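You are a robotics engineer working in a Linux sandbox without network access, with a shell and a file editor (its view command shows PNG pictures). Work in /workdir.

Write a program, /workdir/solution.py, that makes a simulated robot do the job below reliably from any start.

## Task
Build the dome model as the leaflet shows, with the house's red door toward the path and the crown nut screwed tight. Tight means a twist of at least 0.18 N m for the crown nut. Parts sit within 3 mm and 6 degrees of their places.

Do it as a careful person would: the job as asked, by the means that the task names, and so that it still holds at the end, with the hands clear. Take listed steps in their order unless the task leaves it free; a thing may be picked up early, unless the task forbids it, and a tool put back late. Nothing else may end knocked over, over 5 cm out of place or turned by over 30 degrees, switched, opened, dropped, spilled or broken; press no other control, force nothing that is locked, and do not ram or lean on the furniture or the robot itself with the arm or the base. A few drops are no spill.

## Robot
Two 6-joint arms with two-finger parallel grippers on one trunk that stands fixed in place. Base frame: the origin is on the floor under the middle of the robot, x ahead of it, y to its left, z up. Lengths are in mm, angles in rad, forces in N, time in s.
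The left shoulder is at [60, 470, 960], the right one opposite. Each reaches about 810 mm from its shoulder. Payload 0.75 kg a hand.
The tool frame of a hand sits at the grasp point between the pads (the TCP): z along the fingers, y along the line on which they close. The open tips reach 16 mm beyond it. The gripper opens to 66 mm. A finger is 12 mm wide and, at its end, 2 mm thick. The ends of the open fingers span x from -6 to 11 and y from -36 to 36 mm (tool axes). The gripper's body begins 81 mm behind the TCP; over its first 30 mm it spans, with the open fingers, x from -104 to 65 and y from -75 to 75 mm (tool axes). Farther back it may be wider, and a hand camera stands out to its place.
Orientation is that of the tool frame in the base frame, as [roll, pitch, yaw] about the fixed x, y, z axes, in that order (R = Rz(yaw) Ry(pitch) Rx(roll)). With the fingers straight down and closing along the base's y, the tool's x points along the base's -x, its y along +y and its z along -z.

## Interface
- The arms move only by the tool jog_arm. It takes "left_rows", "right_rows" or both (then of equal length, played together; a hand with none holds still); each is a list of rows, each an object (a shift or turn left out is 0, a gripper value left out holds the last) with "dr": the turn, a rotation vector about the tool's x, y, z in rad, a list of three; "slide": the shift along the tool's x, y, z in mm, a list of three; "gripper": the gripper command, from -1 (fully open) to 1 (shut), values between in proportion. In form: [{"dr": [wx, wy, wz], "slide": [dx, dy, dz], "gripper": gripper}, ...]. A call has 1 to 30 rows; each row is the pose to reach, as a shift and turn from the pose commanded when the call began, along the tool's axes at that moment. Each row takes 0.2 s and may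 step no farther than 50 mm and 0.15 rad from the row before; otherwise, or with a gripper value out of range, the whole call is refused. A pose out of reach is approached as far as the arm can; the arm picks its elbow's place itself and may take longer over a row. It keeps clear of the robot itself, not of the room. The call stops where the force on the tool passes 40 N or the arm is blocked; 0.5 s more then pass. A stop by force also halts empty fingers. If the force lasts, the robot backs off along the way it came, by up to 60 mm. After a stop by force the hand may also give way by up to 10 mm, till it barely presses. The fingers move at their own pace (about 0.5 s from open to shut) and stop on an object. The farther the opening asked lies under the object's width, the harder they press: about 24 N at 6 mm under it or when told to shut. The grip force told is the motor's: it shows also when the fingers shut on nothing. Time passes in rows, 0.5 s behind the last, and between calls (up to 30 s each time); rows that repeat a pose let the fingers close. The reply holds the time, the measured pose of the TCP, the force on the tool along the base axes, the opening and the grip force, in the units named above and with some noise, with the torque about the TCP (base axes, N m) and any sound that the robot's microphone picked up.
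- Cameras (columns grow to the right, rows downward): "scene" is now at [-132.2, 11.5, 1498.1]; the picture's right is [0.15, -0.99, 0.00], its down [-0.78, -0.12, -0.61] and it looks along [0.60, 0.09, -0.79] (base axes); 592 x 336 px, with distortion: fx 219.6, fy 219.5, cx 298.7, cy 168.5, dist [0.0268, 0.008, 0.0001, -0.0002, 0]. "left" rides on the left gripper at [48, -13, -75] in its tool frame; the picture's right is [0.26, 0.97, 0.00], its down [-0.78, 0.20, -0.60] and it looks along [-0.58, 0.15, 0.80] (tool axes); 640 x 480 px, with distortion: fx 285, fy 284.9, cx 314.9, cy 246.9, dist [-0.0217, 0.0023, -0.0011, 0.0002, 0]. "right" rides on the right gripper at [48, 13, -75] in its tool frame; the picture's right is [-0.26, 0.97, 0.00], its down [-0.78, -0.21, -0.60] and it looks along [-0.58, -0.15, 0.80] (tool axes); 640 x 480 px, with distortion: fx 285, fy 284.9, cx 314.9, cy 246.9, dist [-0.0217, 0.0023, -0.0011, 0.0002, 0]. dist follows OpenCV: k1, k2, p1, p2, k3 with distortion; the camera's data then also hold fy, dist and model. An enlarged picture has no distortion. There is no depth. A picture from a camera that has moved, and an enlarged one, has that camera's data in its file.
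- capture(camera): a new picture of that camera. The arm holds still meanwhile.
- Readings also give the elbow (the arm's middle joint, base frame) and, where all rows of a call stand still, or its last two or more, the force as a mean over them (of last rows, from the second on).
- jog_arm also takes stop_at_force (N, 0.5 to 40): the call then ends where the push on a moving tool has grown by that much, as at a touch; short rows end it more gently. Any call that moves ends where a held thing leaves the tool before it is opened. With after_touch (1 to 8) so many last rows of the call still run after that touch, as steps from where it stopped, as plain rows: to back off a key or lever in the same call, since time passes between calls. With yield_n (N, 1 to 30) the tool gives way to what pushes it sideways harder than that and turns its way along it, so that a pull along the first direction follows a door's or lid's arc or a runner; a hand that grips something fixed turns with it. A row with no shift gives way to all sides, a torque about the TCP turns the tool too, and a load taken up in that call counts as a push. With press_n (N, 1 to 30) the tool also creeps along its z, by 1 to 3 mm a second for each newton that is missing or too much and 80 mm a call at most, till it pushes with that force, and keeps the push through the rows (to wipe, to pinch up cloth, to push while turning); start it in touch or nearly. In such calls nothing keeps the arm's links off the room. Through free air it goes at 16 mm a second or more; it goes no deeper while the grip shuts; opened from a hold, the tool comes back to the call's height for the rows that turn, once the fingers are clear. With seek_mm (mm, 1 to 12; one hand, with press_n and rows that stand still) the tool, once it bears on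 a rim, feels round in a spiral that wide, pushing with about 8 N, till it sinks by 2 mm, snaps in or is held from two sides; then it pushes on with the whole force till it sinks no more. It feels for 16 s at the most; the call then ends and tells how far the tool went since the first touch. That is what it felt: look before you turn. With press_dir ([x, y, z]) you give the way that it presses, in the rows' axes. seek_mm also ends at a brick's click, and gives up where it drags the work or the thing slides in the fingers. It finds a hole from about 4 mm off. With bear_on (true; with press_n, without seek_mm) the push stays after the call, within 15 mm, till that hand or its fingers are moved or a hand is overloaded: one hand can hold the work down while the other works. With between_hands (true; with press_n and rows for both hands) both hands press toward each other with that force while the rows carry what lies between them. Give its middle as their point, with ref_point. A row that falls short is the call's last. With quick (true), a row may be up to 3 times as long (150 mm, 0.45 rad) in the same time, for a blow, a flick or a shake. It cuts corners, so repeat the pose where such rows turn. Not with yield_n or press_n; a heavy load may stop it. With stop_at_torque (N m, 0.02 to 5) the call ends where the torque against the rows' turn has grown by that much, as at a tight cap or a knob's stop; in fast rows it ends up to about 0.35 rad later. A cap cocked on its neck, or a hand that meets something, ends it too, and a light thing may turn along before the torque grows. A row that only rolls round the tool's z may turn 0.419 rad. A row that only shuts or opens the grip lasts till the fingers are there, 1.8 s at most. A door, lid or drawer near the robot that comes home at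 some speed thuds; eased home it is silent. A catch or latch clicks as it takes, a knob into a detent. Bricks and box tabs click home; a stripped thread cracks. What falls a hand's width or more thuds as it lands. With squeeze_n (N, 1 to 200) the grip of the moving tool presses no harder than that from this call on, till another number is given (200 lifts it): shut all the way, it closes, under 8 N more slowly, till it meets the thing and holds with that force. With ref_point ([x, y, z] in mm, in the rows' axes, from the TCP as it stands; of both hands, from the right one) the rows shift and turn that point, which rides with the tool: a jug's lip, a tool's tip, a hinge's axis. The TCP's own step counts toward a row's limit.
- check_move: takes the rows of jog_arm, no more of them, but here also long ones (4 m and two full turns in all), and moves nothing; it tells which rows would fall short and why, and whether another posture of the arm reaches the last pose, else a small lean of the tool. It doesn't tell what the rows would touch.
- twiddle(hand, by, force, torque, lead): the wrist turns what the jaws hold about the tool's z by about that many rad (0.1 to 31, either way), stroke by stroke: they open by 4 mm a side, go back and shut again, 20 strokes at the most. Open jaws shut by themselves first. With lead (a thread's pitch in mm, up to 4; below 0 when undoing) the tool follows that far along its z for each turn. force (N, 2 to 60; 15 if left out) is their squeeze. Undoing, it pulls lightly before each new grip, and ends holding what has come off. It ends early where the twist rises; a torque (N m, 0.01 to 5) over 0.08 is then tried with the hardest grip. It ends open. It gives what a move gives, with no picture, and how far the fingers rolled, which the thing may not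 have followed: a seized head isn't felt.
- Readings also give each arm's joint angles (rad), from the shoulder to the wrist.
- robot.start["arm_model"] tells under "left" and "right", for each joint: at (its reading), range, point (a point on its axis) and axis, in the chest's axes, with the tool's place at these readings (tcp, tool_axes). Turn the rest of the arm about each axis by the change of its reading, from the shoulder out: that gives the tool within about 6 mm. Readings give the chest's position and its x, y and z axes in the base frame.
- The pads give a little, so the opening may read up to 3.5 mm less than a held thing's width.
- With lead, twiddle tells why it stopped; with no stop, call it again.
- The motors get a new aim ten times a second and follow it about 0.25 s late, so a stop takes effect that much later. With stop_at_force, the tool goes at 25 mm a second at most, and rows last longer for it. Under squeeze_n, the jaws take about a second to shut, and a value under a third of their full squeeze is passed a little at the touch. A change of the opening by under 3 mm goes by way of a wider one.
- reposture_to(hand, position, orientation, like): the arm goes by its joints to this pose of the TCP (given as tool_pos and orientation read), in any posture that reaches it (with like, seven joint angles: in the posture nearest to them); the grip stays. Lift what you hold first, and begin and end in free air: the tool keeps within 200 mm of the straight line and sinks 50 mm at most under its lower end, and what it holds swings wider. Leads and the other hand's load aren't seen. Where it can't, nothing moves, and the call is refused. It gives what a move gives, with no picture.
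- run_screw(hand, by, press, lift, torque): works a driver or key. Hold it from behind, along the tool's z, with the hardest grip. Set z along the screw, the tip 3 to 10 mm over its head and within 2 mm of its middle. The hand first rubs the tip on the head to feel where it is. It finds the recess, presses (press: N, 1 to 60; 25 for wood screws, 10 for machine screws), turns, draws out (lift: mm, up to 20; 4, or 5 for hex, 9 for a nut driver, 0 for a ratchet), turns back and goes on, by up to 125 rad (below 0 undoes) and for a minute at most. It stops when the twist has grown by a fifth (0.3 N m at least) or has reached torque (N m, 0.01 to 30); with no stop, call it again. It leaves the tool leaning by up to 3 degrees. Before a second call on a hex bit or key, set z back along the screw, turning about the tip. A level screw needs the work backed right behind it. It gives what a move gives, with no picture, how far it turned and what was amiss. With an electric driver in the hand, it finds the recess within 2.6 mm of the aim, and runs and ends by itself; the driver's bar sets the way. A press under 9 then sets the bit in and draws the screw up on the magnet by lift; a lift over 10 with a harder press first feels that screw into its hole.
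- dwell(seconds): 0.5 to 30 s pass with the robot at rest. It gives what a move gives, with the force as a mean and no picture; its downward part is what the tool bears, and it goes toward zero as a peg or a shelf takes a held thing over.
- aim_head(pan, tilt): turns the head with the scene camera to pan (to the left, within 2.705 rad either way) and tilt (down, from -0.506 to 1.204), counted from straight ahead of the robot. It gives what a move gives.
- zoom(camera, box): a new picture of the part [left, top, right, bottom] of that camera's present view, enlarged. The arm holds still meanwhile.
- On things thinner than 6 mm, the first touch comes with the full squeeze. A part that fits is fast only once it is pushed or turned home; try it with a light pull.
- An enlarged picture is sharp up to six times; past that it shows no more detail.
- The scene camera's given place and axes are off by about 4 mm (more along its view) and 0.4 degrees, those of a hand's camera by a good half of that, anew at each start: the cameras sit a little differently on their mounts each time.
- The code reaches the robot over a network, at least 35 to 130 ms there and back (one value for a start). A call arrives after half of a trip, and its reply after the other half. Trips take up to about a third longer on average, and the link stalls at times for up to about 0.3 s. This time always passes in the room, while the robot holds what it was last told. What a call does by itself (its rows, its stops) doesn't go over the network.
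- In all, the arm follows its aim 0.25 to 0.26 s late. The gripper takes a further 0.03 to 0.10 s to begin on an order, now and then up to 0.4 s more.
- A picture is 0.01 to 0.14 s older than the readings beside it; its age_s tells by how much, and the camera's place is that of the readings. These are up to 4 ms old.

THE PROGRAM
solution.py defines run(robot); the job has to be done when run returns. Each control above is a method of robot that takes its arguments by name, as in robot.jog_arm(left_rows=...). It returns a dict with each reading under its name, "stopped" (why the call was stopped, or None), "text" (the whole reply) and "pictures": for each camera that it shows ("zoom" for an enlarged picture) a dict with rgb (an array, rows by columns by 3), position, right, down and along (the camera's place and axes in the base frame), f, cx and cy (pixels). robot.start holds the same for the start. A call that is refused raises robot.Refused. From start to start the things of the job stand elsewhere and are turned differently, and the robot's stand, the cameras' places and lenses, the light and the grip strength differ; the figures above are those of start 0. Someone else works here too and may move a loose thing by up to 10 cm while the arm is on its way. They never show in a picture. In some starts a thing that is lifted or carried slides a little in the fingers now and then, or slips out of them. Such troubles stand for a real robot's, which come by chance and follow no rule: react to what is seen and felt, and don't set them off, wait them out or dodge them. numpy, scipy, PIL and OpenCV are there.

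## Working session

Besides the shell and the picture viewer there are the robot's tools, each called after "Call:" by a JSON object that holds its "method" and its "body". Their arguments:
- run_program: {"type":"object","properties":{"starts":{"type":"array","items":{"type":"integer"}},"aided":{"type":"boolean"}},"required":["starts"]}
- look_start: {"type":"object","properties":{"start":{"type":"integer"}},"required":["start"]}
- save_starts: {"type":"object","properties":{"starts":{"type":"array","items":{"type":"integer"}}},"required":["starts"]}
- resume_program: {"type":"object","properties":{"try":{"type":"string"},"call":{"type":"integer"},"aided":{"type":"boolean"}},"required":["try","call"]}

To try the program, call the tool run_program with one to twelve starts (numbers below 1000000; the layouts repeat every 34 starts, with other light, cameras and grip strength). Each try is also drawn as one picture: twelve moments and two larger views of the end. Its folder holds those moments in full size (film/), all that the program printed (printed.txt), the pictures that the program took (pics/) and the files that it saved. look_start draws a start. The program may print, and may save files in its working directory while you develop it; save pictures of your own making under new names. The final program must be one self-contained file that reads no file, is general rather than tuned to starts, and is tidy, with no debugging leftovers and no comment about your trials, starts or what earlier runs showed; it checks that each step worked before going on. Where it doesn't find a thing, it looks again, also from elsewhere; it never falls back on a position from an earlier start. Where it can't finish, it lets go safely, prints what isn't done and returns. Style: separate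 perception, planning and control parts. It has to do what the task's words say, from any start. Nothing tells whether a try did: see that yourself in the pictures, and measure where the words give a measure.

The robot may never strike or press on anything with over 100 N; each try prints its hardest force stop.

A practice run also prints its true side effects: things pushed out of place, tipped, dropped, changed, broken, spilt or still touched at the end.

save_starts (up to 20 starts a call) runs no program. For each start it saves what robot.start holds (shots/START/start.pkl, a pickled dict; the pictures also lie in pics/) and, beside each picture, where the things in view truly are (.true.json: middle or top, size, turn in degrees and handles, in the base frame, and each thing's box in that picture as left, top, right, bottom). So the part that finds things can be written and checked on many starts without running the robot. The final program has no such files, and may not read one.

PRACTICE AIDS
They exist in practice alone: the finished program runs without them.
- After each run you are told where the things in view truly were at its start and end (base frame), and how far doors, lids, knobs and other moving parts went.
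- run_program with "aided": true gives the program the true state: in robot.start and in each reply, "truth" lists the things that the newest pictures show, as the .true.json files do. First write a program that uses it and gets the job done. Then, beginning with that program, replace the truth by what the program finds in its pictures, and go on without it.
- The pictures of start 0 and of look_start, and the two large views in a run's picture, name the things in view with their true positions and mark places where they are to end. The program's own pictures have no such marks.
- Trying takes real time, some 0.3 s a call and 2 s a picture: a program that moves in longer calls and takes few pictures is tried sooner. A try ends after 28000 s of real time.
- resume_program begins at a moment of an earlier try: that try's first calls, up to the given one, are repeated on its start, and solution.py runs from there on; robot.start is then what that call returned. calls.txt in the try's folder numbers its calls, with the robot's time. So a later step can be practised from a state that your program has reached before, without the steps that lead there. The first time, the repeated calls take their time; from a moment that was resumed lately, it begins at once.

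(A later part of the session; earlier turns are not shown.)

```bash
cd /workdir; cat src/d_arm.py src/e_view.py
```

```text
# =============================================================================
# Geometry: the arm
# =============================================================================

SIDES = ("left", "right")
OTHER = {"left": "right", "right": "left"}
SHOULDER = {"left": np.array([60.0, 470.0, 960.0]), "right": np.array([60.0, -470.0, 960.0])}
UPPER_ARM, FOREARM, HAND = np.array([59.55, 0.0, 300.0]), 300.0, 199.7

# The joints are kept in this box: inside their ranges, clear of a straight elbow or wrist.
JOINT_LOW = np.array([-2.0, -1.6, 0.5, -2.9, 0.17, -2.95])
JOINT_HIGH = np.array([2.0, 1.17, 2.8, 2.9, 2.1, 2.95])


def arm_frames(side, q):
    """The axes of the joints, a point on each, and the pose of the tool."""
    shoulder = SHOULDER[side]
    turned = rot_z(q[0])
    upper = turned @ rot_y(q[1])
    fore = upper @ rot_y(q[2])
    rolled = fore @ rot_z(q[3])
    hand = rolled @ rot_y(q[4]) @ rot_z(q[5])
    elbow = shoulder + upper @ UPPER_ARM
    wrist = elbow + fore[:, 2] * FOREARM
    axes = np.array([UP, turned[:, 1], turned[:, 1], fore[:, 2], rolled[:, 1], hand[:, 2]])
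    return axes, np.array([shoulder, shoulder, elbow, wrist, wrist, wrist]), pose(wrist + hand[:, 2] * HAND, hand)


def tool_pose(side, q):
    return arm_frames(side, q)[2]


def link_poses(side, q):
    """Poses of the upper arm and the forearm, with z along them."""
    axes, points, _ = arm_frames(side, q)
    return [pose(a, np.c_[np.cross(axes[1], unit(b - a)), axes[1], unit(b - a)])
            for a, b in ((points[1], points[2]), (points[2], points[3]))]


def solve_joints(side, T):
    """Joint angles for one tool pose or a stack of them; the elbow is straight where it is too far."""
    R = T[..., :3, :3]
    x, y, z = np.moveaxis(T[..., :3, 3] - R[..., 2] * HAND - SHOULDER[side], -1, 0)
    length, slant = norm(UPPER_ARM), np.arctan2(UPPER_ARM[0], UPPER_ARM[2])
    bend = np.arccos(np.clip((x * x + y * y + z * z - length ** 2 - FOREARM ** 2) / (2 * length * FOREARM), -1, 1))
    turn = np.arctan2(y, x)
    rise = np.arctan2(np.hypot(x, y), z) - np.arctan2(FOREARM * np.sin(bend), length + FOREARM * np.cos(bend))
    c, s, cp, sp = np.cos(turn), np.sin(turn), np.cos(rise + bend), np.sin(rise + bend)
    fore = np.stack([c * cp, s * cp, -sp, -s, c, 0 * c, c * sp, s * sp, cp], -1).reshape(R.shape)
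    M = fore @ R
    return np.stack([turn, rise - slant, bend + slant, np.arctan2(M[..., 1, 2], M[..., 0, 2]),
                     np.arccos(np.clip(M[..., 2, 2], -1, 1)), np.arctan2(M[..., 2, 1], -M[..., 2, 0])], -1)


def joint_room(q):
    """How far the joints are from the nearest side of their box; below zero if outside."""
    return np.minimum(q - JOINT_LOW, JOINT_HIGH - q).min(-1)


def arm_jacobian(side, q):
    """Twist of the tool, in its own frame, for each joint."""
    axes, points, T = arm_frames(side, q)
    return np.c_[np.cross(axes, T[:3, 3] - points) @ T[:3, :3], axes @ T[:3, :3]].T


def arm_load(side, q):
    """Torque of the arm's weight about each joint, in N m."""
    axes, points, T = arm_frames(side, q)
    masses = ((0.8, 0.35 * points[1] + 0.65 * points[2], 2), (0.7, (points[2] + points[3]) / 2, 3),
              (0.75, apply(T, (-15, 0, -105)), 6))
    load = np.zeros(6)
    for mass, centre, joints in masses:
        lever = centre - points[:joints]
        load[:joints] += 9.81e-3 * mass * (axes[:joints, 1] * lever[:, 0] - axes[:joints, 0] * lever[:, 1])
    return load

# =============================================================================
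# Perception: pictures, drawing shapes into them and finding their edges
# =============================================================================

NEAR = 12.0


class Picture:
    """A picture without distortion, with the camera's pose as the robot tells it."""

    def __init__(self, data):
        rgb = np.ascontiguousarray(data["rgb"], np.uint8)
        self.f, self.centre = float(data["f"]), np.array([data["cx"], data["cy"]], float)
        self.size = np.array(rgb.shape[1::-1])
        if "dist" in data:
            given = np.array([[self.f, 0, data["cx"]], [0, data.get("fy", self.f), data["cy"]], [0, 0, 1.0]])
            ideal = given.copy()
            ideal[1, 1] = self.f
            maps = cv2.initUndistortRectifyMap(given, np.array(data["dist"], float), None, ideal,
                                               tuple(self.size), cv2.CV_32FC1)
            rgb = cv2.remap(rgb, *maps, cv2.INTER_CUBIC, borderMode=cv2.BORDER_REPLICATE)
        self.rgb = rgb
        self.smooth = cv2.GaussianBlur(rgb.astype(np.float32), (0, 0), 0.7)
        u, _, vt = np.linalg.svd(np.array([data["right"], data["down"], data["along"]], float).T)
        self.told = pose(data["position"], u @ vt)
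        self.gain = np.ones(3)

    def project(self, points):
        """Pixels of points that are given in the camera's frame."""
        return self.f * points[..., :2] / np.maximum(points[..., 2:], 1e-3) + self.centre

    def rays(self, pixels):
        xy = (np.asarray(pixels, float) - self.centre) / self.f
        return np.concatenate([xy, np.ones(xy.shape[:-1] + (1,))], -1)

    def colours(self, pixels):
        """White-balanced colours at a two-dimensional array of pixels."""
        pixels = pixels.astype(np.float32)
        return cv2.remap(self.smooth, pixels[..., 0], pixels[..., 1], cv2.INTER_LINEAR,
                         borderMode=cv2.BORDER_REPLICATE) * self.gain

    def inside(self, pixels, margin=0):
        return np.all((pixels >= margin) & (pixels <= self.size - 1 - margin), axis=-1)


def clip_near(corners):
    """The part of a polygon that lies before the camera."""
    kept = []
    for a, b in zip(corners, np.roll(corners, -1, 0)):
        if a[2] >= NEAR:
            kept.append(a)
        if (a[2] >= NEAR) != (b[2] >= NEAR):
            kept.append(a + (b - a) * (NEAR - a[2]) / (b[2] - a[2]))
    return np.array(kept)


class Drawing:
    """What a picture should show: nearness (1 / depth), item, material and colour of each pixel."""

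    def __init__(self, picture, camera, items):
        self.picture = picture
        w, h = picture.size
        self.nearness = np.zeros((h, w), np.float32)
        self.face = np.zeros((h, w), np.int32)
        self.u = ((np.arange(w) - picture.centre[0]) / picture.f).astype(np.float32)
        self.v = ((np.arange(h) - picture.centre[1]) / picture.f).astype(np.float32)[:, None]
        item, material, rise = [[-1]], [[0]], [[1.0]]
        first = 1
        for i, (mesh, T) in enumerate(items):
            self.draw(mesh, inv(camera) @ T, first)
            first += len(mesh.faces)
            item.append(np.full(len(mesh.faces), i))
            material.append(mesh.materials)
            rise.append(mesh.normals @ T[2, :3])
        self.item, self.material, self.rise = map(np.concatenate, (item, material, rise))
        self.colour = PALETTE[self.material] * (0.58 + np.where(self.rise > 0, 0.42, 0.15) * self.rise)[:, None]

    def draw(self, mesh, T, first):
        picture = self.picture
        points = apply(T, mesh.points)
        if points[:, 2].max() < NEAR:
            return
        pixels = picture.project(points)
        normals = mesh.normals @ T[:3, :3].T
        offsets = (normals * apply(T, mesh.centres)).sum(1)
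        behind = points[:, 2] < NEAR
        clipped = behind.any()
        w, h = picture.size
        for i in np.flatnonzero(offsets < -1e-3):
            face = mesh.faces[i]
            corners = pixels[face]
            if clipped and behind[face].any():
                if behind[face].all():
                    continue
                corners = picture.project(clip_near(points[face]))
            (x0, y0), (x1, y1) = corners.min(0), corners.max(0)
            x0, y0, x1, y1 = max(int(x0), 0), max(int(y0), 0), min(int(x1) + 2, w), min(int(y1) + 2, h)
            if x0 >= x1 or y0 >= y1:
                continue
            mask = np.zeros((y1 - y0, x1 - x0), np.uint8)
            cv2.fillConvexPoly(mask, np.round((corners - (x0, y0)) * 8).astype(np.int32), 1, cv2.LINE_8, 3)
            a, b, c = (normals[i] / offsets[i]).astype(np.float32)
            nearness = np.minimum(a * self.u[x0:x1] + (b * self.v[y0:y1] + c),
                                  np.float32(1 / max(points[face, 2].min(), NEAR)))
            window = self.nearness[y0:y1, x0:x1]
            shown = mask.view(bool) & (nearness > window)
            window[shown] = nearness[shown]
            self.face[y0:y1, x0:x1][shown] = first + i

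    def index(self, pixels):
        pixels = np.clip(np.round(pixels).astype(int), 0, self.picture.size - 1)
        return pixels[..., 1], pixels[..., 0]


class Edges:
    """Points on the edges of one mesh that a picture should show, with the colours on both sides.

    An edge is plain where two materials meet, so that it shows in any light.
    """

    def __init__(self, drawing, mesh, T, spacing=5.0, most=400):
        picture = self.picture = drawing.picture
        points = apply(T, mesh.points)
        front = ((mesh.normals @ T[:3, :3].T) * apply(T, mesh.centres)).sum(1) < 0
        f, g = front[mesh.edge_faces.T]
        ends = mesh.edges[((f != g) | (mesh.sharp & f)) & (points[mesh.edges, 2].min(1) > NEAR)]
        a, b = picture.project(points[ends[:, 0]]), picture.project(points[ends[:, 1]])
        length = np.minimum(np.linalg.norm(b - a, axis=1), 1500) + 1e-6
        along = np.concatenate([[0], np.cumsum(length)])
        at = np.arange(spacing / 2, along[-1], spacing)
        which = np.searchsorted(along, at) - 1
        share = ((at - along[which]) / length[which])[:, None]
        where = points[ends[which, 0]] * (1 - share) + points[ends[which, 1]] * share
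        normal = unit(b - a)[which][:, ::-1] * (1, -1)
        pixel = picture.project(where)
        left, right = (drawing.index(pixel + side * normal) for side in (-2.0, 2.0))
        nearest = np.maximum(drawing.nearness[left], drawing.nearness[right])
        farthest = np.minimum(drawing.nearness[left], drawing.nearness[right])
        depth = where[:, 2]
        slack = 1.0 + 3.0 * depth / picture.f
        faces = np.c_[drawing.face[left], drawing.face[right]]
        keep = (picture.inside(pixel, 3) & (faces[:, 0] != faces[:, 1])
                & (nearest * (depth - 3 * slack) < 1) & (farthest * (depth - slack) < 1))
        for side in (-6.0, -2.0, 2.0, 6.0):
            beside = drawing.index(pixel + side * normal)
            material = drawing.material[drawing.face[beside]]
            keep &= material != MATERIALS.index("robot")
            if MATERIALS.index("finger") not in mesh.materials:
                keep &= (material != MATERIALS.index("finger")) | (drawing.nearness[beside] * (depth - 1) < 1)
        colours = drawing.colour[faces]
        keep &= np.linalg.norm(colours[:, 1] - colours[:, 0], axis=1) > 14
        keep = np.flatnonzero(keep)
        if len(keep) > most:
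            keep = keep[np.linspace(0, len(keep) - 1, most).astype(int)]
        self.ends, self.share = ends[which[keep]], share[keep]
        self.points = apply(inv(T), where[keep])
        self.pixel, self.normal, self.expected = pixel[keep], normal[keep], colours[keep]
        self.plain = np.ptp(drawing.material[faces[keep]], axis=1) > 0

    def __len__(self):
        return len(self.pixel)

    def strength(self, before, after, chosen=slice(None)):
        """How well a step between two colours matches the expected one, from 0 to 1."""
        step = stretch(after) - stretch(before)
        wanted = stretch(self.expected[chosen, 1]) - stretch(self.expected[chosen, 0])
        size = np.linalg.norm(wanted, axis=1)[:, None]
        along = np.einsum("nkc,nc->nk", step, unit(wanted))
        cosine = np.clip(along / (np.linalg.norm(step, axis=2) + 1e-6), 0, 1)
        return np.tanh(np.maximum(along, 0) / (0.5 * size + 0.1)) * cosine ** 2

    def search(self, reach):
        """Looks across each edge; gives the places of its three best matches and their strengths."""
        offsets = np.arange(-reach - 2, reach + 3)
        colours = self.picture.colours(self.pixel[:, None] + offsets[:, None] * self.normal[:, None])
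        wanted = self.expected[:, 1] - self.expected[:, 0]
        slope = np.einsum("nkc,nc->nk", colours[:, 2:] - colours[:, :-2], emphasis(wanted))
        strength = self.strength(colours[:, :-4], colours[:, 4:])
        low, mid, high = slope[:, :-2], slope[:, 1:-1], slope[:, 2:]
        strength = strength * ((mid >= low) & (mid > high) & (mid > 0))
        place = offsets[2:-2] + 0.5 * (high - low) / np.maximum(2 * mid - low - high, 1e-6)
        best = np.argsort(-strength, axis=1)[:, :3]
        return np.clip(np.take_along_axis(place, best, 1), -99, 99), np.take_along_axis(strength, best, 1)

    def jacobian(self, T):
        """Offsets along the normals with the mesh at T, and their change with a twist of the mesh."""
        points = apply(T, self.points)
        offset = ((self.picture.project(points) - self.pixel) * self.normal).sum(1)
        z = points[:, 2:]
        pull = np.c_[self.normal, -(self.normal * points[:, :2] / z).sum(1)] * self.picture.f / z
        pull = pull @ T[:3, :3]
        return offset, np.c_[pull, np.cross(self.points, pull)]


def stretch(colours):
    """Colours on a scale where hue counts for more than brightness."""
    logs = np.log(colours + 25.0)
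    return logs - 0.55 * logs.mean(-1, keepdims=True)


def emphasis(steps):
    return unit(steps - 0.6 * steps.mean(-1, keepdims=True))


def settle(offset, places, strengths, sigma):
    """Soft choice among the matches of each edge point: (gap to its match, weight)."""
    gaps = places - offset[:, None]
    weights = strengths ** 2 * np.exp(-0.5 * (gaps / sigma) ** 2)
    total = weights.sum(1)
    return (weights * gaps).sum(1) / (total + 1e-9), total / (total + 0.15)
```

```bash
cd /workdir; cat src/f_belief.py src/h_space.py
```

```text
# =============================================================================
# Perception: what is known about the arms, the cameras and the things
# =============================================================================

def spread(shift, turn):
    """Standard deviations of a twist; each argument is one number or three, the turn in degrees."""
    return np.concatenate([np.broadcast_to(shift, 3), np.broadcast_to(turn, 3) * DEG])


class Frame:
    """A pose that is known in a parent frame, up to a small twist."""

    def __init__(self, parent, local, index):
        self.parent, self.local, self.index = parent, local, index

    @property
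    def pose(self):
        return self.local if self.parent is None else self.parent.pose @ self.local

    def jacobian(self, size):
        """The twist of this frame, in its own axes, for each unknown."""
        J = np.zeros((6, size)) if self.parent is None else adjoint(inv(self.local)) @ self.parent.jacobian(size)
        J[:, self.index] += np.eye(6)
        return J

    def state(self):
        return self.local

    def restore(self, state, step):
        self.local = state @ from_twist(step[self.index])


class Thing(Frame):
    """A frame with a shape."""

    def __init__(self, parent, local, index, shape):
        super().__init__(parent, local, index)
        self.shape, self.mesh = shape, shape.mesh

    @property
    def middle(self):
        return apply(self.pose, self.shape.centre)


class ArmFrame:
    """Where a tool truly is: its joints differ from their readings by an offset, a sag and some play."""

    OFFSET = np.full(6, 0.022)
    SAG = np.array([0, 0.003, 0.004, 0.01, 0.015, 0.01])
    PLAY = np.array([1.3, 1.3, 1.6, 2.5, 2.5, 2.5]) * 1e-3

    def __init__(self, side, index):
        self.side, self.index = side, index
        self.errors = np.zeros((3, 6))
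        self.read = self.load = None
        self.width = 66.0

    def error(self, load):
        return self.errors[0] + self.errors[1] * load + self.errors[2]

    @property
    def joints(self):
        return self.read + self.error(self.load)

    @property
    def pose(self):
        return tool_pose(self.side, self.joints)

    def reading_for(self, joints):
        """What the motors read when the joints truly stand so."""
        return joints - self.error(arm_load(self.side, joints))

    def jacobian(self, size):
        J, A = np.zeros((6, size)), arm_jacobian(self.side, self.joints)
        J[:, self.index] = np.hstack([A, A * self.load, A])
        return J

    def state(self):
        return self.errors

    def restore(self, state, step):
        self.errors = state + step[self.index].reshape(3, 6)


class Belief:
    """A Kalman filter over all frames."""

    def __init__(self, start, scene):
        self.frames, self.things, self.base = [], [], None
        self.P = np.zeros((0, 0))
        self.arms, self.cameras, self.mounts = {}, {}, {}
        for side in SIDES:
            arm = self.arms[side] = ArmFrame(side, self.grow(np.r_[ArmFrame.OFFSET, ArmFrame.SAG, ArmFrame.PLAY]))
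            self.frames.append(arm)
            self.mounts[side] = inv(read_pose(start, side)) @ Picture(start["pictures"][side]).told
            self.cameras[side] = self.add(arm, self.mounts[side], spread(3.0, 0.25))
        self.mounts["scene"] = scene.told
        self.cameras["scene"] = self.add(None, self.mounts["scene"], spread((4, 4, 6), 0.45))
        self.table = self.add(None, np.eye(4), np.zeros(6))
        self.take_readings(start)

    def grow(self, sigmas):
        size = len(self.P)
        self.P = np.pad(self.P, (0, len(sigmas)))
        index = np.arange(size, len(self.P))
        self.P[index, index] = np.square(sigmas)
        return index

    def add(self, parent, local, sigmas, shape=None):
        index = self.grow(sigmas)
        frame = Frame(parent, local, index) if shape is None else Thing(parent, local, index, shape)
        self.frames.append(frame)
        if shape is not None:
            self.things.append(frame)
        return frame

    def put(self, frame, parent, local, sigmas):
        """Forgets what was known of a frame and gives it a new pose."""
        frame.parent, frame.local = parent, local
        self.P[frame.index] = self.P[:, frame.index] = 0
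        self.loosen(frame, sigmas)

    def loosen(self, frame, sigmas, at=None):
        """Lets a frame have moved by so much, along the axes of a pose in it."""
        A = np.eye(6) if at is None else adjoint(at)
        self.P[np.ix_(frame.index, frame.index)] += (A * np.square(sigmas)) @ A.T

    def attach(self, frame, parent):
        """Hands a frame over to another parent, where it is."""
        F = np.eye(len(self.P))
        F[frame.index] = self.relative(frame, parent)
        frame.parent, frame.local = parent, inv(parent.pose) @ frame.pose
        self.P = F @ self.P @ F.T

    def held(self, arm):
        return [thing for thing in self.things if thing.parent is arm]

    def relative(self, frame, other):
        """The twist of a frame against another, in its own axes, for each unknown."""
        size = len(self.P)
        return frame.jacobian(size) - adjoint(inv(frame.pose) @ other.pose) @ other.jacobian(size)

    def covariance(self, frame, other, point=(0, 0, 0)):
        """Covariance, along the base axes, of a point of a frame against another frame."""
        J = frame.pose[:3, :3] @ np.c_[np.eye(3), -skew(point)] @ self.relative(frame, other)
        return J @ self.P @ J.T

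    def doubt(self, frame, other, point=(0, 0, 0)):
        """Its standard deviation in the worst direction."""
        return float(np.sqrt(max(np.linalg.eigvalsh(self.covariance(frame, other, point))[-1], 0)))

    def take_readings(self, reply):
        """Follows the arms to their new readings; the farther they went, the less is known of their play."""
        for side, arm in self.arms.items():
            read = solve_joints(side, read_pose(reply, side))
            if arm.read is not None:
                moved = np.abs(read - arm.read).max()
                kept, play = np.exp(-moved / 0.8 - 0.03 * min(moved / 0.01, 1)), arm.index[12:]
                arm.errors = arm.errors * [[1], [1], [kept]]
                self.P[play] *= kept
                self.P[:, play] *= kept
                self.P[play, play] += (1 - kept ** 2) * ArmFrame.PLAY ** 2
            arm.read, arm.load, arm.width = read, arm_load(side, read), float(reply[side + "_width"])

    def take_camera(self, name, picture):
        """Gives the pose of a picture in its camera's frame; an arm may have crept since its reading."""
        told = self.mounts[name]
        if name in self.arms:
            arm = self.arms[name]
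            T = tool_pose(name, arm.read)
            told = T @ told
            arm.read = solve_joints(name, shifted(T, picture.told[:3, 3] - told[:3, 3]))
        return pose(R=told[:3, :3].T @ picture.told[:3, :3])

    def snapshot(self):
        return [frame.state() for frame in self.frames]

    def restore(self, snapshot, step=None):
        step = np.zeros(len(self.P)) if step is None else step
        for frame, state in zip(self.frames, snapshot):
            frame.restore(state, step)

    def robot_items(self):
        """The meshes of both arms with their poses; a camera's own housing comes under its name."""
        items = []
        for side, arm in self.arms.items():
            T = arm.pose
            items += [(FINGERS[sign], T @ pose((0, sign * arm.width / 2, 0)), None) for sign in (1, -1)]
            items += [(HAND_MESH, T, None), (CAMERA_MESH[side], T, side)]
            items += [(LINK_MESH, link, None) for link in link_poses(side, arm.joints)]
        return items

    def items(self, camera_name):
        """All that a camera may see."""
        return ([(thing.mesh, thing.pose) for thing in self.things]
                + [(mesh, T) for mesh, T, owner in self.robot_items() if owner != camera_name])


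def read_pose(reply, side):
    return pose(reply[side + "_tool_pos"], Rotation.from_euler("xyz", reply[side + "_orientation"]).as_matrix())


# =============================================================================
# Perception: fitting the belief to a picture
# =============================================================================

class Finger:
    """A finger as something to be fitted."""

    def __init__(self, arm, sign):
        self.arm, self.mesh, self.local = arm, FINGERS[sign], pose((0, sign * arm.width / 2, 0))

    @property
    def pose(self):
        return self.arm.pose @ self.local

    def jacobian(self, size):
        return adjoint(inv(self.local)) @ self.arm.jacobian(size)


class Match:
    """The edges of one thing in one picture, and how they move with the unknowns."""

    def __init__(self, fit, drawing, thing):
        self.thing = thing
        self.T = inv(fit.camera_pose) @ thing.pose
        self.edges = Edges(drawing, thing.mesh, self.T)
        self.link = fit.belief.relative(thing, fit.camera)
        self.quality = 0.0
        if len(self.edges):
            self.J = self.edges.jacobian(self.T)[1]
            self.middle = self.edges.points.mean(0)

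    def __len__(self):
        return len(self.edges)

    def plain_count(self):
        return int(self.edges.plain.sum())

    def pixel_doubt(self, P):
        """Standard deviation of the edges' offsets in the picture."""
        variance = np.einsum("ni,ij,nj->n", self.J, self.link @ P @ self.link.T, self.J)
        return float(np.sqrt(max(np.percentile(variance, 85), 0)))

    def shift_link(self):
        """The shift of the thing's middle in the picture, for each unknown."""
        x, y, z = apply(self.T, self.middle)
        lens = self.edges.picture.f / z * np.array([[1, 0, -x / z], [0, 1, -y / z]])
        return lens @ self.T[:3, :3] @ np.c_[np.eye(3), -skew(self.middle)] @ self.link

    def best_shift(self, mean, covariance):
        """Slides the edges over the picture; gives the best shift, its step and how well it matched."""
        edges = self.edges
        reach = np.minimum(3.5 * np.sqrt(np.diag(covariance)) + 2, 160)
        step = max(1.5, reach.max() / 22)
        shifts = np.stack(np.meshgrid(*[np.arange(-r, r + step, step) for r in reach]), -1).reshape(-1, 2)
        penalty = np.einsum("ni,ij,nj->n", shifts, np.linalg.inv(covariance + np.eye(2)), shifts)
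        shifts, penalty = shifts[penalty < 13] + mean, penalty[penalty < 13]
        chosen = np.flatnonzero(edges.plain) if self.plain_count() >= 15 else np.arange(len(edges))
        chosen = chosen[::1 + len(chosen) // 110]
        at, gap = edges.pixel[chosen, None] + shifts, edges.normal[chosen, None] * (0.7 * step + 1.5)
        score = edges.strength(edges.picture.colours(at - gap), edges.picture.colours(at + gap), chosen).mean(0)
        best = np.argmax(score - 0.008 * penalty)
        return shifts[best], step, score[best]

    def information(self, step, sigma):
        """What the edges say about the unknowns after a step; errors that all edges share limit it."""
        gap, weight = settle(self.J @ (self.link @ step), self.places, self.strengths, sigma)
        plain = self.edges.plain
        self.quality = float(weight[plain].mean() if plain.sum() >= 10 else weight.mean())
        weight = weight * np.where(plain, 1, 0.5) / max(sigma, 1.0) ** 2
        H, b = self.J.T @ (self.J * weight[:, None]), self.J.T @ (weight * gap)
        seen = apply(self.T, self.middle)
        ray, distance = self.T[:3, :3].T @ unit(seen), norm(seen)
        shared = np.diag(spread(np.hypot(0.08, 0.2 * distance / self.edges.picture.f), 0.12) ** 2)
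        shared[:3, :3] += np.outer(ray, ray) * (distance * (0.001 + 0.25 / (self.edges.pixel.std(0).max() + 1))) ** 2
        A = adjoint(pose(self.middle))
        damp = np.linalg.inv(np.eye(6) + H @ A @ shared @ A.T)
        return self.link.T @ damp @ H @ self.link, self.link.T @ damp @ b


class Fit:
    """Corrects the belief by one picture. quality tells for each thing in view how well it matched."""

    GOOD = 0.36

    def __init__(self, belief, name, picture):
        self.belief, self.name, self.picture = belief, name, picture
        self.camera, self.turn = belief.cameras[name], belief.take_camera(name, picture)
        self.quality, self.counts = {}, {}

    @property
    def camera_pose(self):
        return self.camera.pose @ self.turn

    def matches(self, things):
        drawing = Drawing(self.picture, self.camera_pose, self.belief.items(self.name))
        found = [Match(self, drawing, thing) for thing in things if self.in_view(thing)]
        return sorted([match for match in found if len(match) >= 14], key=lambda match: -match.plain_count())

    def in_view(self, thing):
        points = apply(inv(self.camera_pose) @ thing.pose, thing.mesh.points)
        pixels = self.picture.project(points[points[:, 2] > NEAR])
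        return len(pixels) > 0 and np.all(pixels.max(0) > 0) and np.all(pixels.min(0) < self.picture.size)

    def slide(self, matches):
        """A first, coarse step; gives it with the covariance that is left."""
        step, P = np.zeros(len(self.belief.P)), self.belief.P
        for match in matches:
            link = match.shift_link()
            covariance = link @ P @ link.T
            if np.trace(covariance) > 5:
                shift, grain, score = match.best_shift(link @ step, covariance)
                if score > 0.25:
                    gain = P @ link.T @ np.linalg.inv(covariance + np.eye(2) * (0.5 * grain + 0.7) ** 2)
                    step, P = step + gain @ (shift - link @ step), P - gain @ link @ P
        return step, P

    def refine(self, matches, step, P):
        """Pulls the edges onto their matches; gives the whole step and the covariance that is left."""
        prior, more = self.belief.P, np.zeros(len(step))
        for match in matches:
            match.reach = int(np.clip(3 * match.pixel_doubt(P) + 2, 4, 24))
            match.places, match.strengths = match.edges.search(match.reach)
        for share in (1, 0.8, 0.6, 0.45, 0.3, 0.15, 0, 0):
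            H, b = np.zeros_like(prior), np.zeros(len(step))
            for match in matches:
                more_H, more_b = match.information(more, 0.9 * (match.reach / 1.6) ** share)
                H, b = H + more_H, b + more_b
            P = np.linalg.solve(np.eye(len(H)) + prior @ H, prior)
            more = P @ (b + H @ (step + more)) - step
        return step + more, (P + P.T) / 2, max(np.abs(m.J @ (m.link @ more)).max() for m in matches)

    def run(self, things, rounds=4):
        belief, before = self.belief, self.belief.snapshot()
        matches = self.matches(things)
        step, P = self.slide(matches)
        stale = step.any()
        for _ in range(rounds):
            if stale:
                belief.restore(before, step)
                matches = self.matches(things)
            if not matches:
                break
            step, P, moved = self.refine(matches, step, P)
            if moved < 3:
                break
            stale = True
        self.quality.update({match.thing: match.quality for match in matches})
        self.counts.update({match.thing: match.plain_count() for match in matches})
        good = [match.thing for match in matches if match.quality > self.GOOD]
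        if good and len(good) == len(matches):
            belief.restore(before, step)
            belief.P = P
            return self
        belief.restore(before)
        return self.run(good, rounds) if good else self

    def saw(self, thing, least=25):
        return self.quality.get(thing, 0) > self.GOOD and self.counts[thing] >= least

    def missed(self, thing, least=25):
        """The thing should have shown, and did not."""
        return self.counts.get(thing, 0) >= least and self.quality[thing] <= self.GOOD
# =============================================================================
# Planning: free space and paths
# =============================================================================

class Solids:
    """Convex solids, each given by its corners."""

    def __init__(self, corner_sets):
        hulls = [np.unique(ConvexHull(corners).equations.round(5), axis=0) for corners in corner_sets]
        self.planes, self.firsts = np.concatenate(hulls), np.cumsum([0] + [len(h) for h in hulls[:-1]])
        self.corners = np.concatenate(corner_sets)
        self.middle, self.half = (self.corners.max(0) + self.corners.min(0)) / 2, np.ptp(self.corners, axis=0) / 2

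    def gap(self, points, most):
        """Distance to the nearest of the points, up to most; below zero if one is inside."""
        near = np.abs(points - self.middle) < self.half + most
        points = points[near[:, 0] & near[:, 1] & near[:, 2]]
        if not len(points):
            return most
        heights = self.planes[:, :3] @ points.T + self.planes[:, 3:]
        return min(most, np.maximum.reduceat(heights, self.firsts).min())


def box_corners(low, high):
    return np.array(list(itertools.product(*zip(low, high))), float)


FINGER_SOLIDS = Solids([FINGERS[1].points[:24], FINGERS[1].points[20:]])
BODY_SOLIDS = {side: Solids([box_corners(*box) for box in HAND_BOXES + (camera_box(side),)]) for side in SIDES}
FINGER_CLOUD = surface_points(FINGERS[1], 7.0)
BODY_CLOUD = {side: surface_points(boxes_mesh(HAND_BOXES + (camera_box(side),)), 14.0) for side in SIDES}
LINK_CLOUD = surface_points(LINK_MESH, 22.0)
BODY_MARGIN, LINK_RADIUS = 4.0, 50.0


def hand_gap(side, points, width, most):
    """Clearance of a hand to points in its tool's frame."""
    folded = points.copy()
    folded[:, 1] = np.abs(folded[:, 1]) - width / 2
    return min(FINGER_SOLIDS.gap(folded, most), BODY_SOLIDS[side].gap(points, most + BODY_MARGIN) - BODY_MARGIN)


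def both_fingers(points, width):
    points = points + (0, width / 2, 0)
    return np.concatenate([points, points * (1, -1, 1)])


def hand_cloud(side, width):
    return np.concatenate([both_fingers(FINGER_CLOUD, width), BODY_CLOUD[side]])


def arm_cloud(side, q, width):
    clouds = [apply(T, LINK_CLOUD) for T in link_poses(side, q)]
    return np.concatenate(clouds + [apply(tool_pose(side, q), hand_cloud(side, width))])


def segment_gaps(points, a, b):
    """Distances of points to a straight line between a and b."""
    share = np.clip((points - a) @ (b - a) / ((b - a) @ (b - a)), 0, 1)
    return np.linalg.norm(points - a - share[:, None] * (b - a), axis=1)


class Space:
    """All that one arm has to keep clear of. The other arm counts at each of the postures given for it."""

    MOST = 60.0

    def __init__(self, belief, side, postures=(), skip=()):
        self.side, other = side, belief.arms[OTHER[side]]
        self.table, self.base = belief.table.pose[2, 3], belief.base.pose[:3, 3]
        things = [thing for thing in belief.things if thing not in skip and thing.parent not in belief.arms.values()]
        clouds = [apply(thing.pose, thing.shape.cloud) for thing in things]
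        for q in postures:
            clouds.append(arm_cloud(other.side, q, other.width))
            T = tool_pose(other.side, q)
            clouds += [apply(T @ thing.local, thing.shape.cloud) for thing in belief.held(other) if thing not in skip]
        points = np.concatenate(clouds)
        self.points = points[points[:, 2] > self.table + 1]
        self.sparse = thinned(self.points, 20.0)
        self.tree = cKDTree(self.points)

    def floor(self, points):
        """Height of what is not modelled: the table, the robot's own deck and the things behind the model."""
        x, y = points[:, 0], points[:, 1]
        return np.maximum.reduce([
            np.full(len(x), self.table),
            np.minimum(850, 850 + 4 * (190 - x)),
            np.minimum(1010, 1010 + 4 * (100 - np.hypot(x - 60, np.abs(y) - 470))),
            np.minimum(self.table + 280, self.table + 4 * (x - self.base[0] - 215))])

    def height(self, points):
        return float((points[:, 2] - self.floor(points)).min())

    def hand_gap(self, T, width, most=MOST):
        local = (self.points - T[:3, 3]) @ T[:3, :3]
        return min(hand_gap(self.side, local, width, most),
                   self.height(apply(T, both_fingers(FINGER_SOLIDS.corners, width))),
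                   self.height(apply(T, BODY_SOLIDS[self.side].corners)) - BODY_MARGIN)

    def load_gap(self, points, most=MOST):
        return min(most, self.height(points), self.tree.query(points, distance_upper_bound=most)[0].min() - 4)

    def arm_gap(self, q, width, load=None, most=MOST):
        """Clearance of a whole arm; load is a cloud of points in its tool's frame."""
        _, points, T = arm_frames(self.side, q)
        elbow, wrist = points[2], points[3]
        links = min(segment_gaps(self.sparse, elbow, wrist).min(), self.height(np.array([elbow, wrist])))
        gap = min(links - LINK_RADIUS, self.hand_gap(T, width, most))
        if load is not None:
            load = apply(T, load)
            own = min(segment_gaps(load, elbow, wrist).min(), segment_gaps(load, points[1], elbow).min())
            gap = min(gap, own - LINK_RADIUS, self.load_gap(load, most))
        return gap


class PathFinder:
    """Finds a path in joint space. Near its ends it may come as close to things as the ends are."""

    SCALE = np.array([550.0, 550.0, 450.0, 170.0, 220.0, 130.0])

    def __init__(self, space, start, goal, width, load=None):
        self.space, self.ends, self.width, self.load = space, (start, goal), width, load
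        self.end_gaps = [space.arm_gap(q, width, load) for q in self.ends]
        self.random, self.margin = np.random.default_rng(1), 0.0

    def distance(self, a, b):
        return np.linalg.norm((a - b) * self.SCALE, axis=-1)

    def slack(self, q):
        needed = min([self.margin] + [gap - 3 + 0.12 * self.distance(q, end)
                                      for end, gap in zip(self.ends, self.end_gaps)])
        return self.space.arm_gap(q, self.width, self.load, max(needed, 0) + 30) - needed

    def free_share(self, a, b):
        """How much of the straight way from a to b is free."""
        length, gone, free = self.distance(a, b) + 1e-6, 0.0, 0.0
        while True:
            slack = self.slack(a + (b - a) * gone / length)
            if slack < 0:
                return free / length
            if gone >= length:
                return 1.0
            free, gone = gone, min(length, gone + 8 + 0.7 * slack)

    def is_free(self, path):
        return all(self.free_share(a, b) == 1 for a, b in zip(path, path[1:]))

    def raised(self, q, height):
        """The same posture with the upper arm swung up by about so much."""
        reach = norm(tool_pose(self.space.side, q)[:2, 3] - SHOULDER[self.space.side][:2])
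        return np.clip(q - np.eye(6)[1] * height / max(reach, 250), JOINT_LOW, JOINT_HIGH)

    def over_the_top(self):
        start, goal = self.ends
        for up, down in sorted(itertools.product((0, 60, 130, 220), repeat=2), key=sum):
            path = [start, self.raised(start, up), self.raised(goal, down), goal]
            if self.is_free(path):
                return path
        return None

    def by_trees(self, tries):
        """Grows a tree from each end till they meet."""
        trees = [([end], [-1]) for end in self.ends]
        low = np.maximum(np.minimum(*self.ends) - (0.5, 0.8, 0.6, 1, 0.8, 1), JOINT_LOW)
        high = np.minimum(np.maximum(*self.ends) + (0.5, 0.1, 0.6, 1, 0.8, 1), JOINT_HIGH)
        for turn in range(tries):
            aim = self.random.uniform(low, high)
            for nodes, parents in (trees[turn % 2], trees[1 - turn % 2]):
                nearest = int(np.argmin(self.distance(np.array(nodes), aim)))
                share = self.free_share(nodes[nearest], aim)
                if share == 0:
                    break
                aim = nodes[nearest] + (aim - nodes[nearest]) * share
                nodes.append(aim)
                parents.append(nearest)
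            else:
                if share == 1:
                    return self.branch(*trees[0])[::-1] + self.branch(*trees[1])[1:]
        return None

    @staticmethod
    def branch(nodes, parents):
        chain = [len(nodes) - 1]
        while chain[-1]:
            chain.append(parents[chain[-1]])
        return [nodes[i] for i in chain]

    def shortened(self, path):
        for _ in range(40 if len(path) > 2 else 0):
            i, j = np.sort(self.random.choice(len(path) - 1, 2, replace=False))
            a, b = (path[k] + (path[k + 1] - path[k]) * self.random.random() for k in (i, j))
            if self.free_share(a, b) == 1:
                path = path[:i + 1] + [a, b] + path[j + 1:]
        return path

    def find(self):
        for self.margin in (45.0, 28.0):
            path = self.over_the_top()
            if path:
                return path
        for self.margin in (35.0, 20.0):
            path = self.by_trees(250)
            if path:
                return self.shortened(path)
        return None
```

```bash
cd /workdir; cat src/i_grasps.py src/i_views.py
```

```text
# =============================================================================
# Planning: grasps, and routes from a thing's pose to its place
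# =============================================================================

OPEN = 66.0
X_AXIS, Y_AXIS = np.eye(3)[:2]
BACK, LIFT = 65.0, 42.0


def pinches(shape):
    """Where a shape can be pinched: (point, closing axis, width, how ill that suits setting it in)."""
    if shape is HOUSE:
        return [((0, 0, z), axis, width, cost + z / 100)
                for z in (17, 24) for axis, width, cost in ((Y_AXIS, 34, 0), (X_AXIS, 46, 0.1))]
    if shape is ROOF:
        return [((0, 0, 16), X_AXIS, 50, 0), ((0, 0, 13), Y_AXIS, 40, 1.2)]
    if shape is TREE:
        return [((0, 0, 41), X_AXIS, 26, 0), ((0, 0, 16), X_AXIS, 8, 1.0)]
    if shape is MAST:
        return [((0, 0, z), heading(a), width, cost) for a in np.arange(0, 60, 15) * DEG
                for z, width, cost in ((55, 13.8, 0), (85, 13.8, 0.3), (129, 54, 1.2))]
    if shape is HOOP:
        return [((108.35, 0, z), X_AXIS, 7.3, (z - 9) / 10) for z in (9, 11)]
    if shape is NUT:
        return [((0, 0, z), X_AXIS, 25.8, (z - 12.5) / 6) for z in (12.5, 14.5)] + [((0, 0, 3), X_AXIS, 38, 5)]
    faces = [(rib_point(RIB_RADIUS, a), Y_AXIS, 6) for a in np.arange(12, 80, 8) * DEG]
    edges = [(rib_point(RIB_RADIUS, a), rot_y(-a)[0:3, 0], 14) for a in np.array([14, 44, 58, 72]) * DEG]
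    return [(point, axis, width, -point[0] / 45 + point[2] / 200 + (width > 6) * 0.6)
            for point, axis, width in faces + edges]


def backed(T, distance):
    """Tool poses drawn back along their fingers."""
    return T @ pose((0, 0, -distance))


def lifted(T, height):
    return pose((0, 0, height)) @ T


def doorstep(T):
    """Where a hand stops to look on its way to a grasp."""
    return lifted(backed(T, BACK), 25)


def opening(width):
    """How far the fingers open on their way to a thing."""
    return min(OPEN, width + 20)


def loosened(width):
    """How far they open to let go of it."""
    return min(OPEN, width + 10)


def symmetry_turns(shape):
    count = shape.symmetry or 24
    return np.array([pose(R=rot_z(k * 2 * np.pi / count)) for k in range(count)])


class Grasps:
    """All ways to hold a shape: tool poses in its frame. Those of one kind differ by its symmetry alone."""

    def __init__(self, shape):
        found = []
        for point, axis, width, cost in pinches(shape):
            first = unit(np.cross(axis, np.cross(axis, UP)))
            for sign, angle in itertools.product((1, -1)[:1 + shape.symmetry % 2], np.arange(-180, 180, 10) * DEG):
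                z = rot(axis * angle) @ first
                tool = pose(point, np.c_[np.cross(sign * axis, z), sign * axis, z]) @ pose(-PAD)
                if self.fits(shape, tool, width):
                    found.append((tool, width, cost))
        turns = symmetry_turns(shape)
        self.tools = np.array([turn @ tool for tool, _, _ in found for turn in turns])
        self.widths, self.costs = np.repeat([row[1:] for row in found], len(turns), axis=0).T
        self.copies = len(turns)

    @staticmethod
    def fits(shape, tool, width):
        """The hand touches the shape nowhere but at the pinch."""
        points = apply(inv(tool), shape.cloud)
        checks = [(0, width + 2, 0.6)] + [(back, loosened(width), 1.2) for back in (0, 12, 25, 45)]
        return all(hand_gap(side, points + (0, 0, back), gap, 3) > least
                   for back, gap, least in checks for side in SIDES[:1 + (back == 0)])


grasps_of = functools.lru_cache(None)(Grasps)


def posture_cost(side, stacks, least=0.04):
    """How ill the arm stands at the worst of several stacks of tool poses; infinite if out of reach."""
    q = solve_joints(side, np.asarray(stacks))
    room = joint_room(q).min(0)
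    jump = np.abs(q - q[0]).max((0, -1))
    cost = np.maximum(1 - room / 0.3, 0) ** 2 + np.maximum(0.5 - q[0, ..., 4], 0) + 0.03 * np.abs(q[0, ..., 3:]).sum(-1)
    return np.where((room > least) & (jump < 0.9), cost, np.inf)


def clearance_cost(space, checks, ease=0.0):
    """Cost of the tightest of some (tool pose, opening, least clearance); infinite if one is too tight."""
    spare = 8.0
    for T, width, least in checks:
        spare = min(spare, space.hand_gap(T, width, least + max(spare, 0)) - least)
        if spare < -ease:
            return np.inf
    return 0.7 * (1 - spare / 8) ** 2


def pick_costs(space, tools, widths, more=0.0):
    """Costs of picking up with each tool pose, on top of some other costs."""
    costs = posture_cost(space.side, [tools, doorstep(tools), lifted(tools, LIFT)]) + more
    for i in np.flatnonzero(np.isfinite(costs)):
        T, wide = tools[i], opening(widths[i])
        costs[i] += clearance_cost(space, [(T, wide, 1.5), (backed(T, 20), wide, 4), (backed(T, 40), wide, 5),
                                           (doorstep(T), wide, 14), (lifted(T, 20), widths[i], 3),
                                           (lifted(T, LIFT), widths[i], 5)])
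    return costs


def place_costs(space, tools, widths, ease=0.0):
    """Costs of setting a thing down with each tool pose; ease lets the hand come closer to things."""
    costs = posture_cost(space.side, [tools, backed(tools, BACK), lifted(tools, LIFT)], 0.04 - 0.03 * ease)
    for i in np.flatnonzero(np.isfinite(costs)):
        T, wide = tools[i], loosened(widths[i])
        costs[i] += clearance_cost(space, [(T, wide, 1.5), (backed(T, 20), wide, 4), (backed(T, 40), wide, 5),
                                           (backed(T, BACK), wide, 8), (lifted(T, 20), widths[i], 3),
                                           (lifted(T, LIFT), widths[i], 6)], ease)
    return costs


class Hold:
    """A hand on a thing: the tool's pose in the thing's frame."""

    def __init__(self, side, tool, width):
        self.side, self.tool, self.width = side, tool, width


class Step:
    """The next step on a thing's way, with the cost of the whole way.

    Its kind is "pick" (with a hold), "hand over" (to a hold, at a pose), "set down" or "set in" (at a pose).
    """

    def __init__(self, cost, kind=None, hold=None, at=None):
        self.cost, self.kind, self.hold, self.at = cost, kind, hold, at


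MEETING_TURNS = Rotation.random(700, random_state=0).as_matrix()
SET_DOWN_COST = {HOUSE: 1.2, ROOF: 1.2, NUT: 1.2, TREE: 2.2, MAST: 5.0}
SET_DOWN_SPOTS = ([(-55, y, TURF) for y in (-68, 68)] + [(x, y, 0) for x, side in ((-150, 115), (-110, 160), (-50, 195))
                                                         for y in (-side, side)])


class Router:
    """Plans how a thing gets to its place: which hand picks it up, and how it changes hands on the way."""

    HANDOVER = 1.2

    def __init__(self, belief, thing, goal):
        self.belief, self.thing, self.goal = belief, thing, goal
        self.grasps = grasps = grasps_of(thing.shape)
        self.spaces = {side: Space(belief, side, skip=[thing]) for side in SIDES}
        self.placing, self.retaking = {}, {}
        for side in SIDES:
            costs = place_costs(self.spaces[side], goal @ grasps.tools, grasps.widths) + grasps.costs
            self.placing[side] = np.repeat(costs.reshape(-1, grasps.copies).min(1), grasps.copies)

    def hold(self, side, index):
        return Hold(side, self.grasps.tools[index], self.grasps.widths[index])

    def varied(self, costs, count, apart=0.3):
        """Indices of some cheap grasps that are unlike each other."""
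        chosen, costs = [], costs.copy()
        while len(chosen) < count and np.isfinite(costs.min()):
            chosen.append(int(np.argmin(costs)))
            change = self.grasps.tools - self.grasps.tools[chosen[-1]]
            costs[np.linalg.norm(change[:, :3] * (1, 1, 1, 0.015), axis=(1, 2)) < 1.5 * apart] = np.inf
        return chosen

    def setting_in(self, hold):
        """The way straight to the cheapest of the equivalent goals."""
        goals = self.goal @ symmetry_turns(self.thing.shape)
        costs = place_costs(self.spaces[hold.side], goals @ hold.tool, np.full(len(goals), hold.width), ease=2.5)
        like = np.linalg.norm((self.grasps.tools - hold.tool)[:, :3] * (1, 1, 1, 0.03), axis=(1, 2)).argmin()
        return Step(costs.min() + self.grasps.costs[like] - 0.4, "set in", at=goals[np.argmin(costs)])

    @staticmethod
    def sharing_cost(giver, taker):
        """Cost of two hands being on the thing together; infinite if they would touch."""
        spare = 12.0
        for taker_back, giver_back in ((0, 0), (15, 0), (0, 15), (35, 0), (0, 35), (BACK, 0), (0, BACK)):
            T = inv(backed(taker.tool, taker_back)) @ backed(giver.tool, giver_back)
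            for width in (giver.width, loosened(giver.width)):
                points = apply(T, hand_cloud(giver.side, width))
                spare = min(spare, hand_gap(taker.side, points, opening(taker.width), spare + 5) - 5)
                if spare < 0:
                    return np.inf
        return 0.6 * (1 - spare / 12) ** 2

    def meeting(self, giver, taker):
        """The cheapest pose of the thing in the air that both hands reach, with its cost."""
        middle = (giver.tool[:3, 3] + taker.tool[:3, 3]) / 2
        table, base = self.spaces["left"].table, self.spaces["left"].base
        poses = np.tile(np.eye(4), (4, len(MEETING_TURNS), 1, 1))
        poses[..., :3, :3] = MEETING_TURNS
        x = np.clip(base[0] - 150, 320, 380)
        places = np.array([(x, 0, table + 210), (x, 70, table + 230), (x, -70, table + 230), (x, 0, table + 290)])
        poses[..., :3, 3] = places[:, None] - MEETING_TURNS @ middle
        poses = poses.reshape(-1, 4, 4)
        costs = (poses[:, :3, :3] @ middle + poses[:, :3, 3] - table - 210)[:, 2] / 400
        for hold in (giver, taker):
            costs = costs + posture_cost(hold.side, [poses @ hold.tool, poses @ backed(hold.tool, BACK)])
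        for i in np.argsort(costs)[:25]:
            if np.isfinite(costs[i]) and self.can_meet(poses[i], giver, taker):
                return 0.5 * costs[i], poses[i]
        return np.inf, None

    def can_meet(self, T, giver, taker):
        if self.spaces["left"].load_gap(apply(T, self.thing.shape.cloud[::5]), 30) < 25:
            return False
        joints = {hold.side: solve_joints(hold.side, T @ hold.tool) for hold in (giver, taker)}
        for side, q in joints.items():
            elbow, wrist = arm_frames(side, q)[1][2:4]
            other = arm_cloud(OTHER[side], joints[OTHER[side]], OPEN)
            if self.spaces[side].arm_gap(q, OPEN, most=35) < 30 or segment_gaps(other, elbow, wrist).min() < 80:
                return False
        return True

    def one_handover(self, giver, limit):
        """The cheapest way with one handover, if it costs less than a limit."""
        side, best, tried = OTHER[giver.side], Step(limit), 0
        for i in self.varied(self.placing[side], 60, 0.2):
            cost = self.placing[side][i] + self.HANDOVER
            if cost >= best.cost or tried >= 12:
                break
            taker = self.hold(side, i)
            cost += self.sharing_cost(giver, taker)
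            if cost < best.cost:
                more, T = self.meeting(giver, taker)
                tried += 1
                if cost + more < best.cost:
                    best = Step(cost + more, "hand over", taker, T)
        return best

    def two_handovers(self, giver, limit):
        """Likewise, where the thing comes back to the hand that has it."""
        best, tried = Step(limit), 0
        least = self.placing[giver.side].min() + 2 * self.HANDOVER
        weight = np.linalg.norm(self.grasps.tools[:, :3, 3] - self.thing.shape.centre, axis=1) / 300
        for i in self.varied(weight + self.grasps.costs / 10, 90, 0.5):
            if least >= best.cost or tried >= 8:
                break
            taker = self.hold(OTHER[giver.side], i)
            cost = self.HANDOVER + self.sharing_cost(giver, taker)
            if cost + least - self.HANDOVER < best.cost:
                more, T = self.meeting(giver, taker)
                if T is not None:
                    rest = self.one_handover(taker, best.cost - cost - more)
                    tried += 1
                    if rest.kind:
                        best = Step(cost + more + rest.cost, "hand over", taker, T)
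        return best

    def retaking_cost(self, T):
        """Cost of the way on for the thing where it stands at T."""
        turn = wrap(yaw_of(T), 2 * np.pi / (self.thing.shape.symmetry or 24))
        key = (*T[:3, 3].round(), round(turn, 2))
        if key not in self.retaking:
            tools = T @ self.grasps.tools
            self.retaking[key] = min(pick_costs(self.spaces[side], tools, self.grasps.widths, self.placing[side]).min()
                                     for side in SIDES)
        return self.retaking[key]

    def setting_down(self, giver, limit):
        """Likewise, where the thing is stood up on the way and picked up anew."""
        best, space, shape = Step(limit), self.spaces[giver.side], self.thing.shape
        first = SET_DOWN_COST.get(shape, np.inf)
        least = first + min(costs.min() for costs in self.placing.values())
        for spot in SET_DOWN_SPOTS if least < limit else ():
            T = self.belief.base.pose @ pose(spot)
            if space.tree.query(apply(T, shape.cloud[::3] + 14 * UP))[0].min() < 13:
                continue
            poses = T @ np.array([pose(R=rot_z(turn)) for turn in np.arange(0, 360, 30) * DEG])
            costs = place_costs(space, poses @ giver.tool, np.full(len(poses), giver.width))
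            for i in np.flatnonzero(costs + least < best.cost):
                cost = first + costs[i] + self.retaking_cost(poses[i])
                if cost < best.cost:
                    best = Step(cost, "set down", at=poses[i])
        return best

    def onward(self, hold):
        """The next step for a thing that is held; its kind is None if there is no way."""
        best = self.setting_in(hold)
        best = best if np.isfinite(best.cost) else Step(np.inf)
        for way in (self.one_handover, self.setting_down, self.two_handovers):
            step = way(hold, best.cost)
            best = step if step.kind else best
        return best

    def pick(self):
        """The first step for a thing that stands or lies about."""
        tools = self.thing.pose @ self.grasps.tools
        picking = {side: pick_costs(self.spaces[side], tools, self.grasps.widths) for side in SIDES}
        best = Step(np.inf)
        for side in SIDES:
            costs = picking[side] + self.placing[side]
            if costs.min() < best.cost:
                best = Step(costs.min(), "pick", self.hold(side, np.argmin(costs)))
        for way, choices in ((self.setting_down, 3), (self.one_handover, 8), (self.two_handovers, 2)):
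            for side in SIDES:
                costs = picking[side] + self.grasps.costs / 10
                for i in self.varied(costs, choices, 0.4):
                    rest = way(self.hold(side, i), best.cost - costs[i])
                    if rest.kind:
                        best = Step(costs[i] + rest.cost, "pick", self.hold(side, i))
        return best
# =============================================================================
# Planning: where to look from
# =============================================================================

def rest_joints(side):
    """A posture beside the table, out of the scene camera's way."""
    sign = 1 if side == "left" else -1
    return solve_joints(side, pose((300, sign * 560, 1090), rot_z(sign * 0.35) @ np.diag([-1.0, 1.0, -1.0])))


def unhidden(space, eyes, targets):
    """For each eye, the share of the targets that nothing hides."""
    rays = eyes[:, None] - targets
    steps = np.concatenate([np.arange(9, 60, 4), np.arange(60, 300, 9)])[:, None]
    points = targets[:, None] + unit(rays)[:, :, None] * np.minimum(steps, np.linalg.norm(rays, axis=2)[..., None, None])
    gaps = space.tree.query(points, distance_upper_bound=14)[0]
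    return (gaps > np.clip(steps[:, 0] / 7, 2.6, 13)).all(2).mean(1)


def viewpoints(belief, space, sight, targets, preference, elevations=(20, 33, 46, 60)):
    """Postures from which a hand's camera sees some points, the best first.

    The arm keeps clear of space, the view of sight. preference gives the cost of each direction from the points toward the camera.
    """
    middle, side = targets.mean(0), space.side
    turns, rises, distances = np.array(list(itertools.product(np.arange(0, 360, 15) * DEG, np.array(elevations) * DEG,
                                                               (180, 240, 320)))).T
    outward = np.c_[np.cos(turns) * np.cos(rises), np.sin(turns) * np.cos(rises), np.sin(rises)]
    eyes = middle + outward * distances[:, None]
    right = unit(np.cross(UP, outward))
    cameras = np.tile(np.eye(4), (len(eyes), 1, 1))
    cameras[:, :3] = np.stack([right, np.cross(-outward, right), -outward, eyes], -1)
    aims = np.array([pose(R=rot_z(roll) @ rot(X_AXIS * -0.25)) for roll in np.arange(0, 360, 45) * DEG])
    tools = cameras[:, None] @ aims @ inv(belief.cameras[side].local)
    costs = posture_cost(side, [tools])
    reached = np.isfinite(costs).any(1)
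    shares = np.zeros(len(eyes))
    shares[reached] = unhidden(sight, eyes[reached], targets)
    costs += (distances / 350 + preference(outward) + np.where(shares > 0, 2.5 * (1 - shares), np.inf))[:, None]
    joints = solve_joints(side, tools)
    costs += 0.06 * np.abs(joints - belief.arms[side].joints).sum(-1)
    for i in np.argsort(costs, axis=None)[:min(np.isfinite(costs).sum(), 400)]:
        q = joints.reshape(-1, 6)[i]
        if space.arm_gap(q, OPEN, most=42) > 40:
            yield q
```

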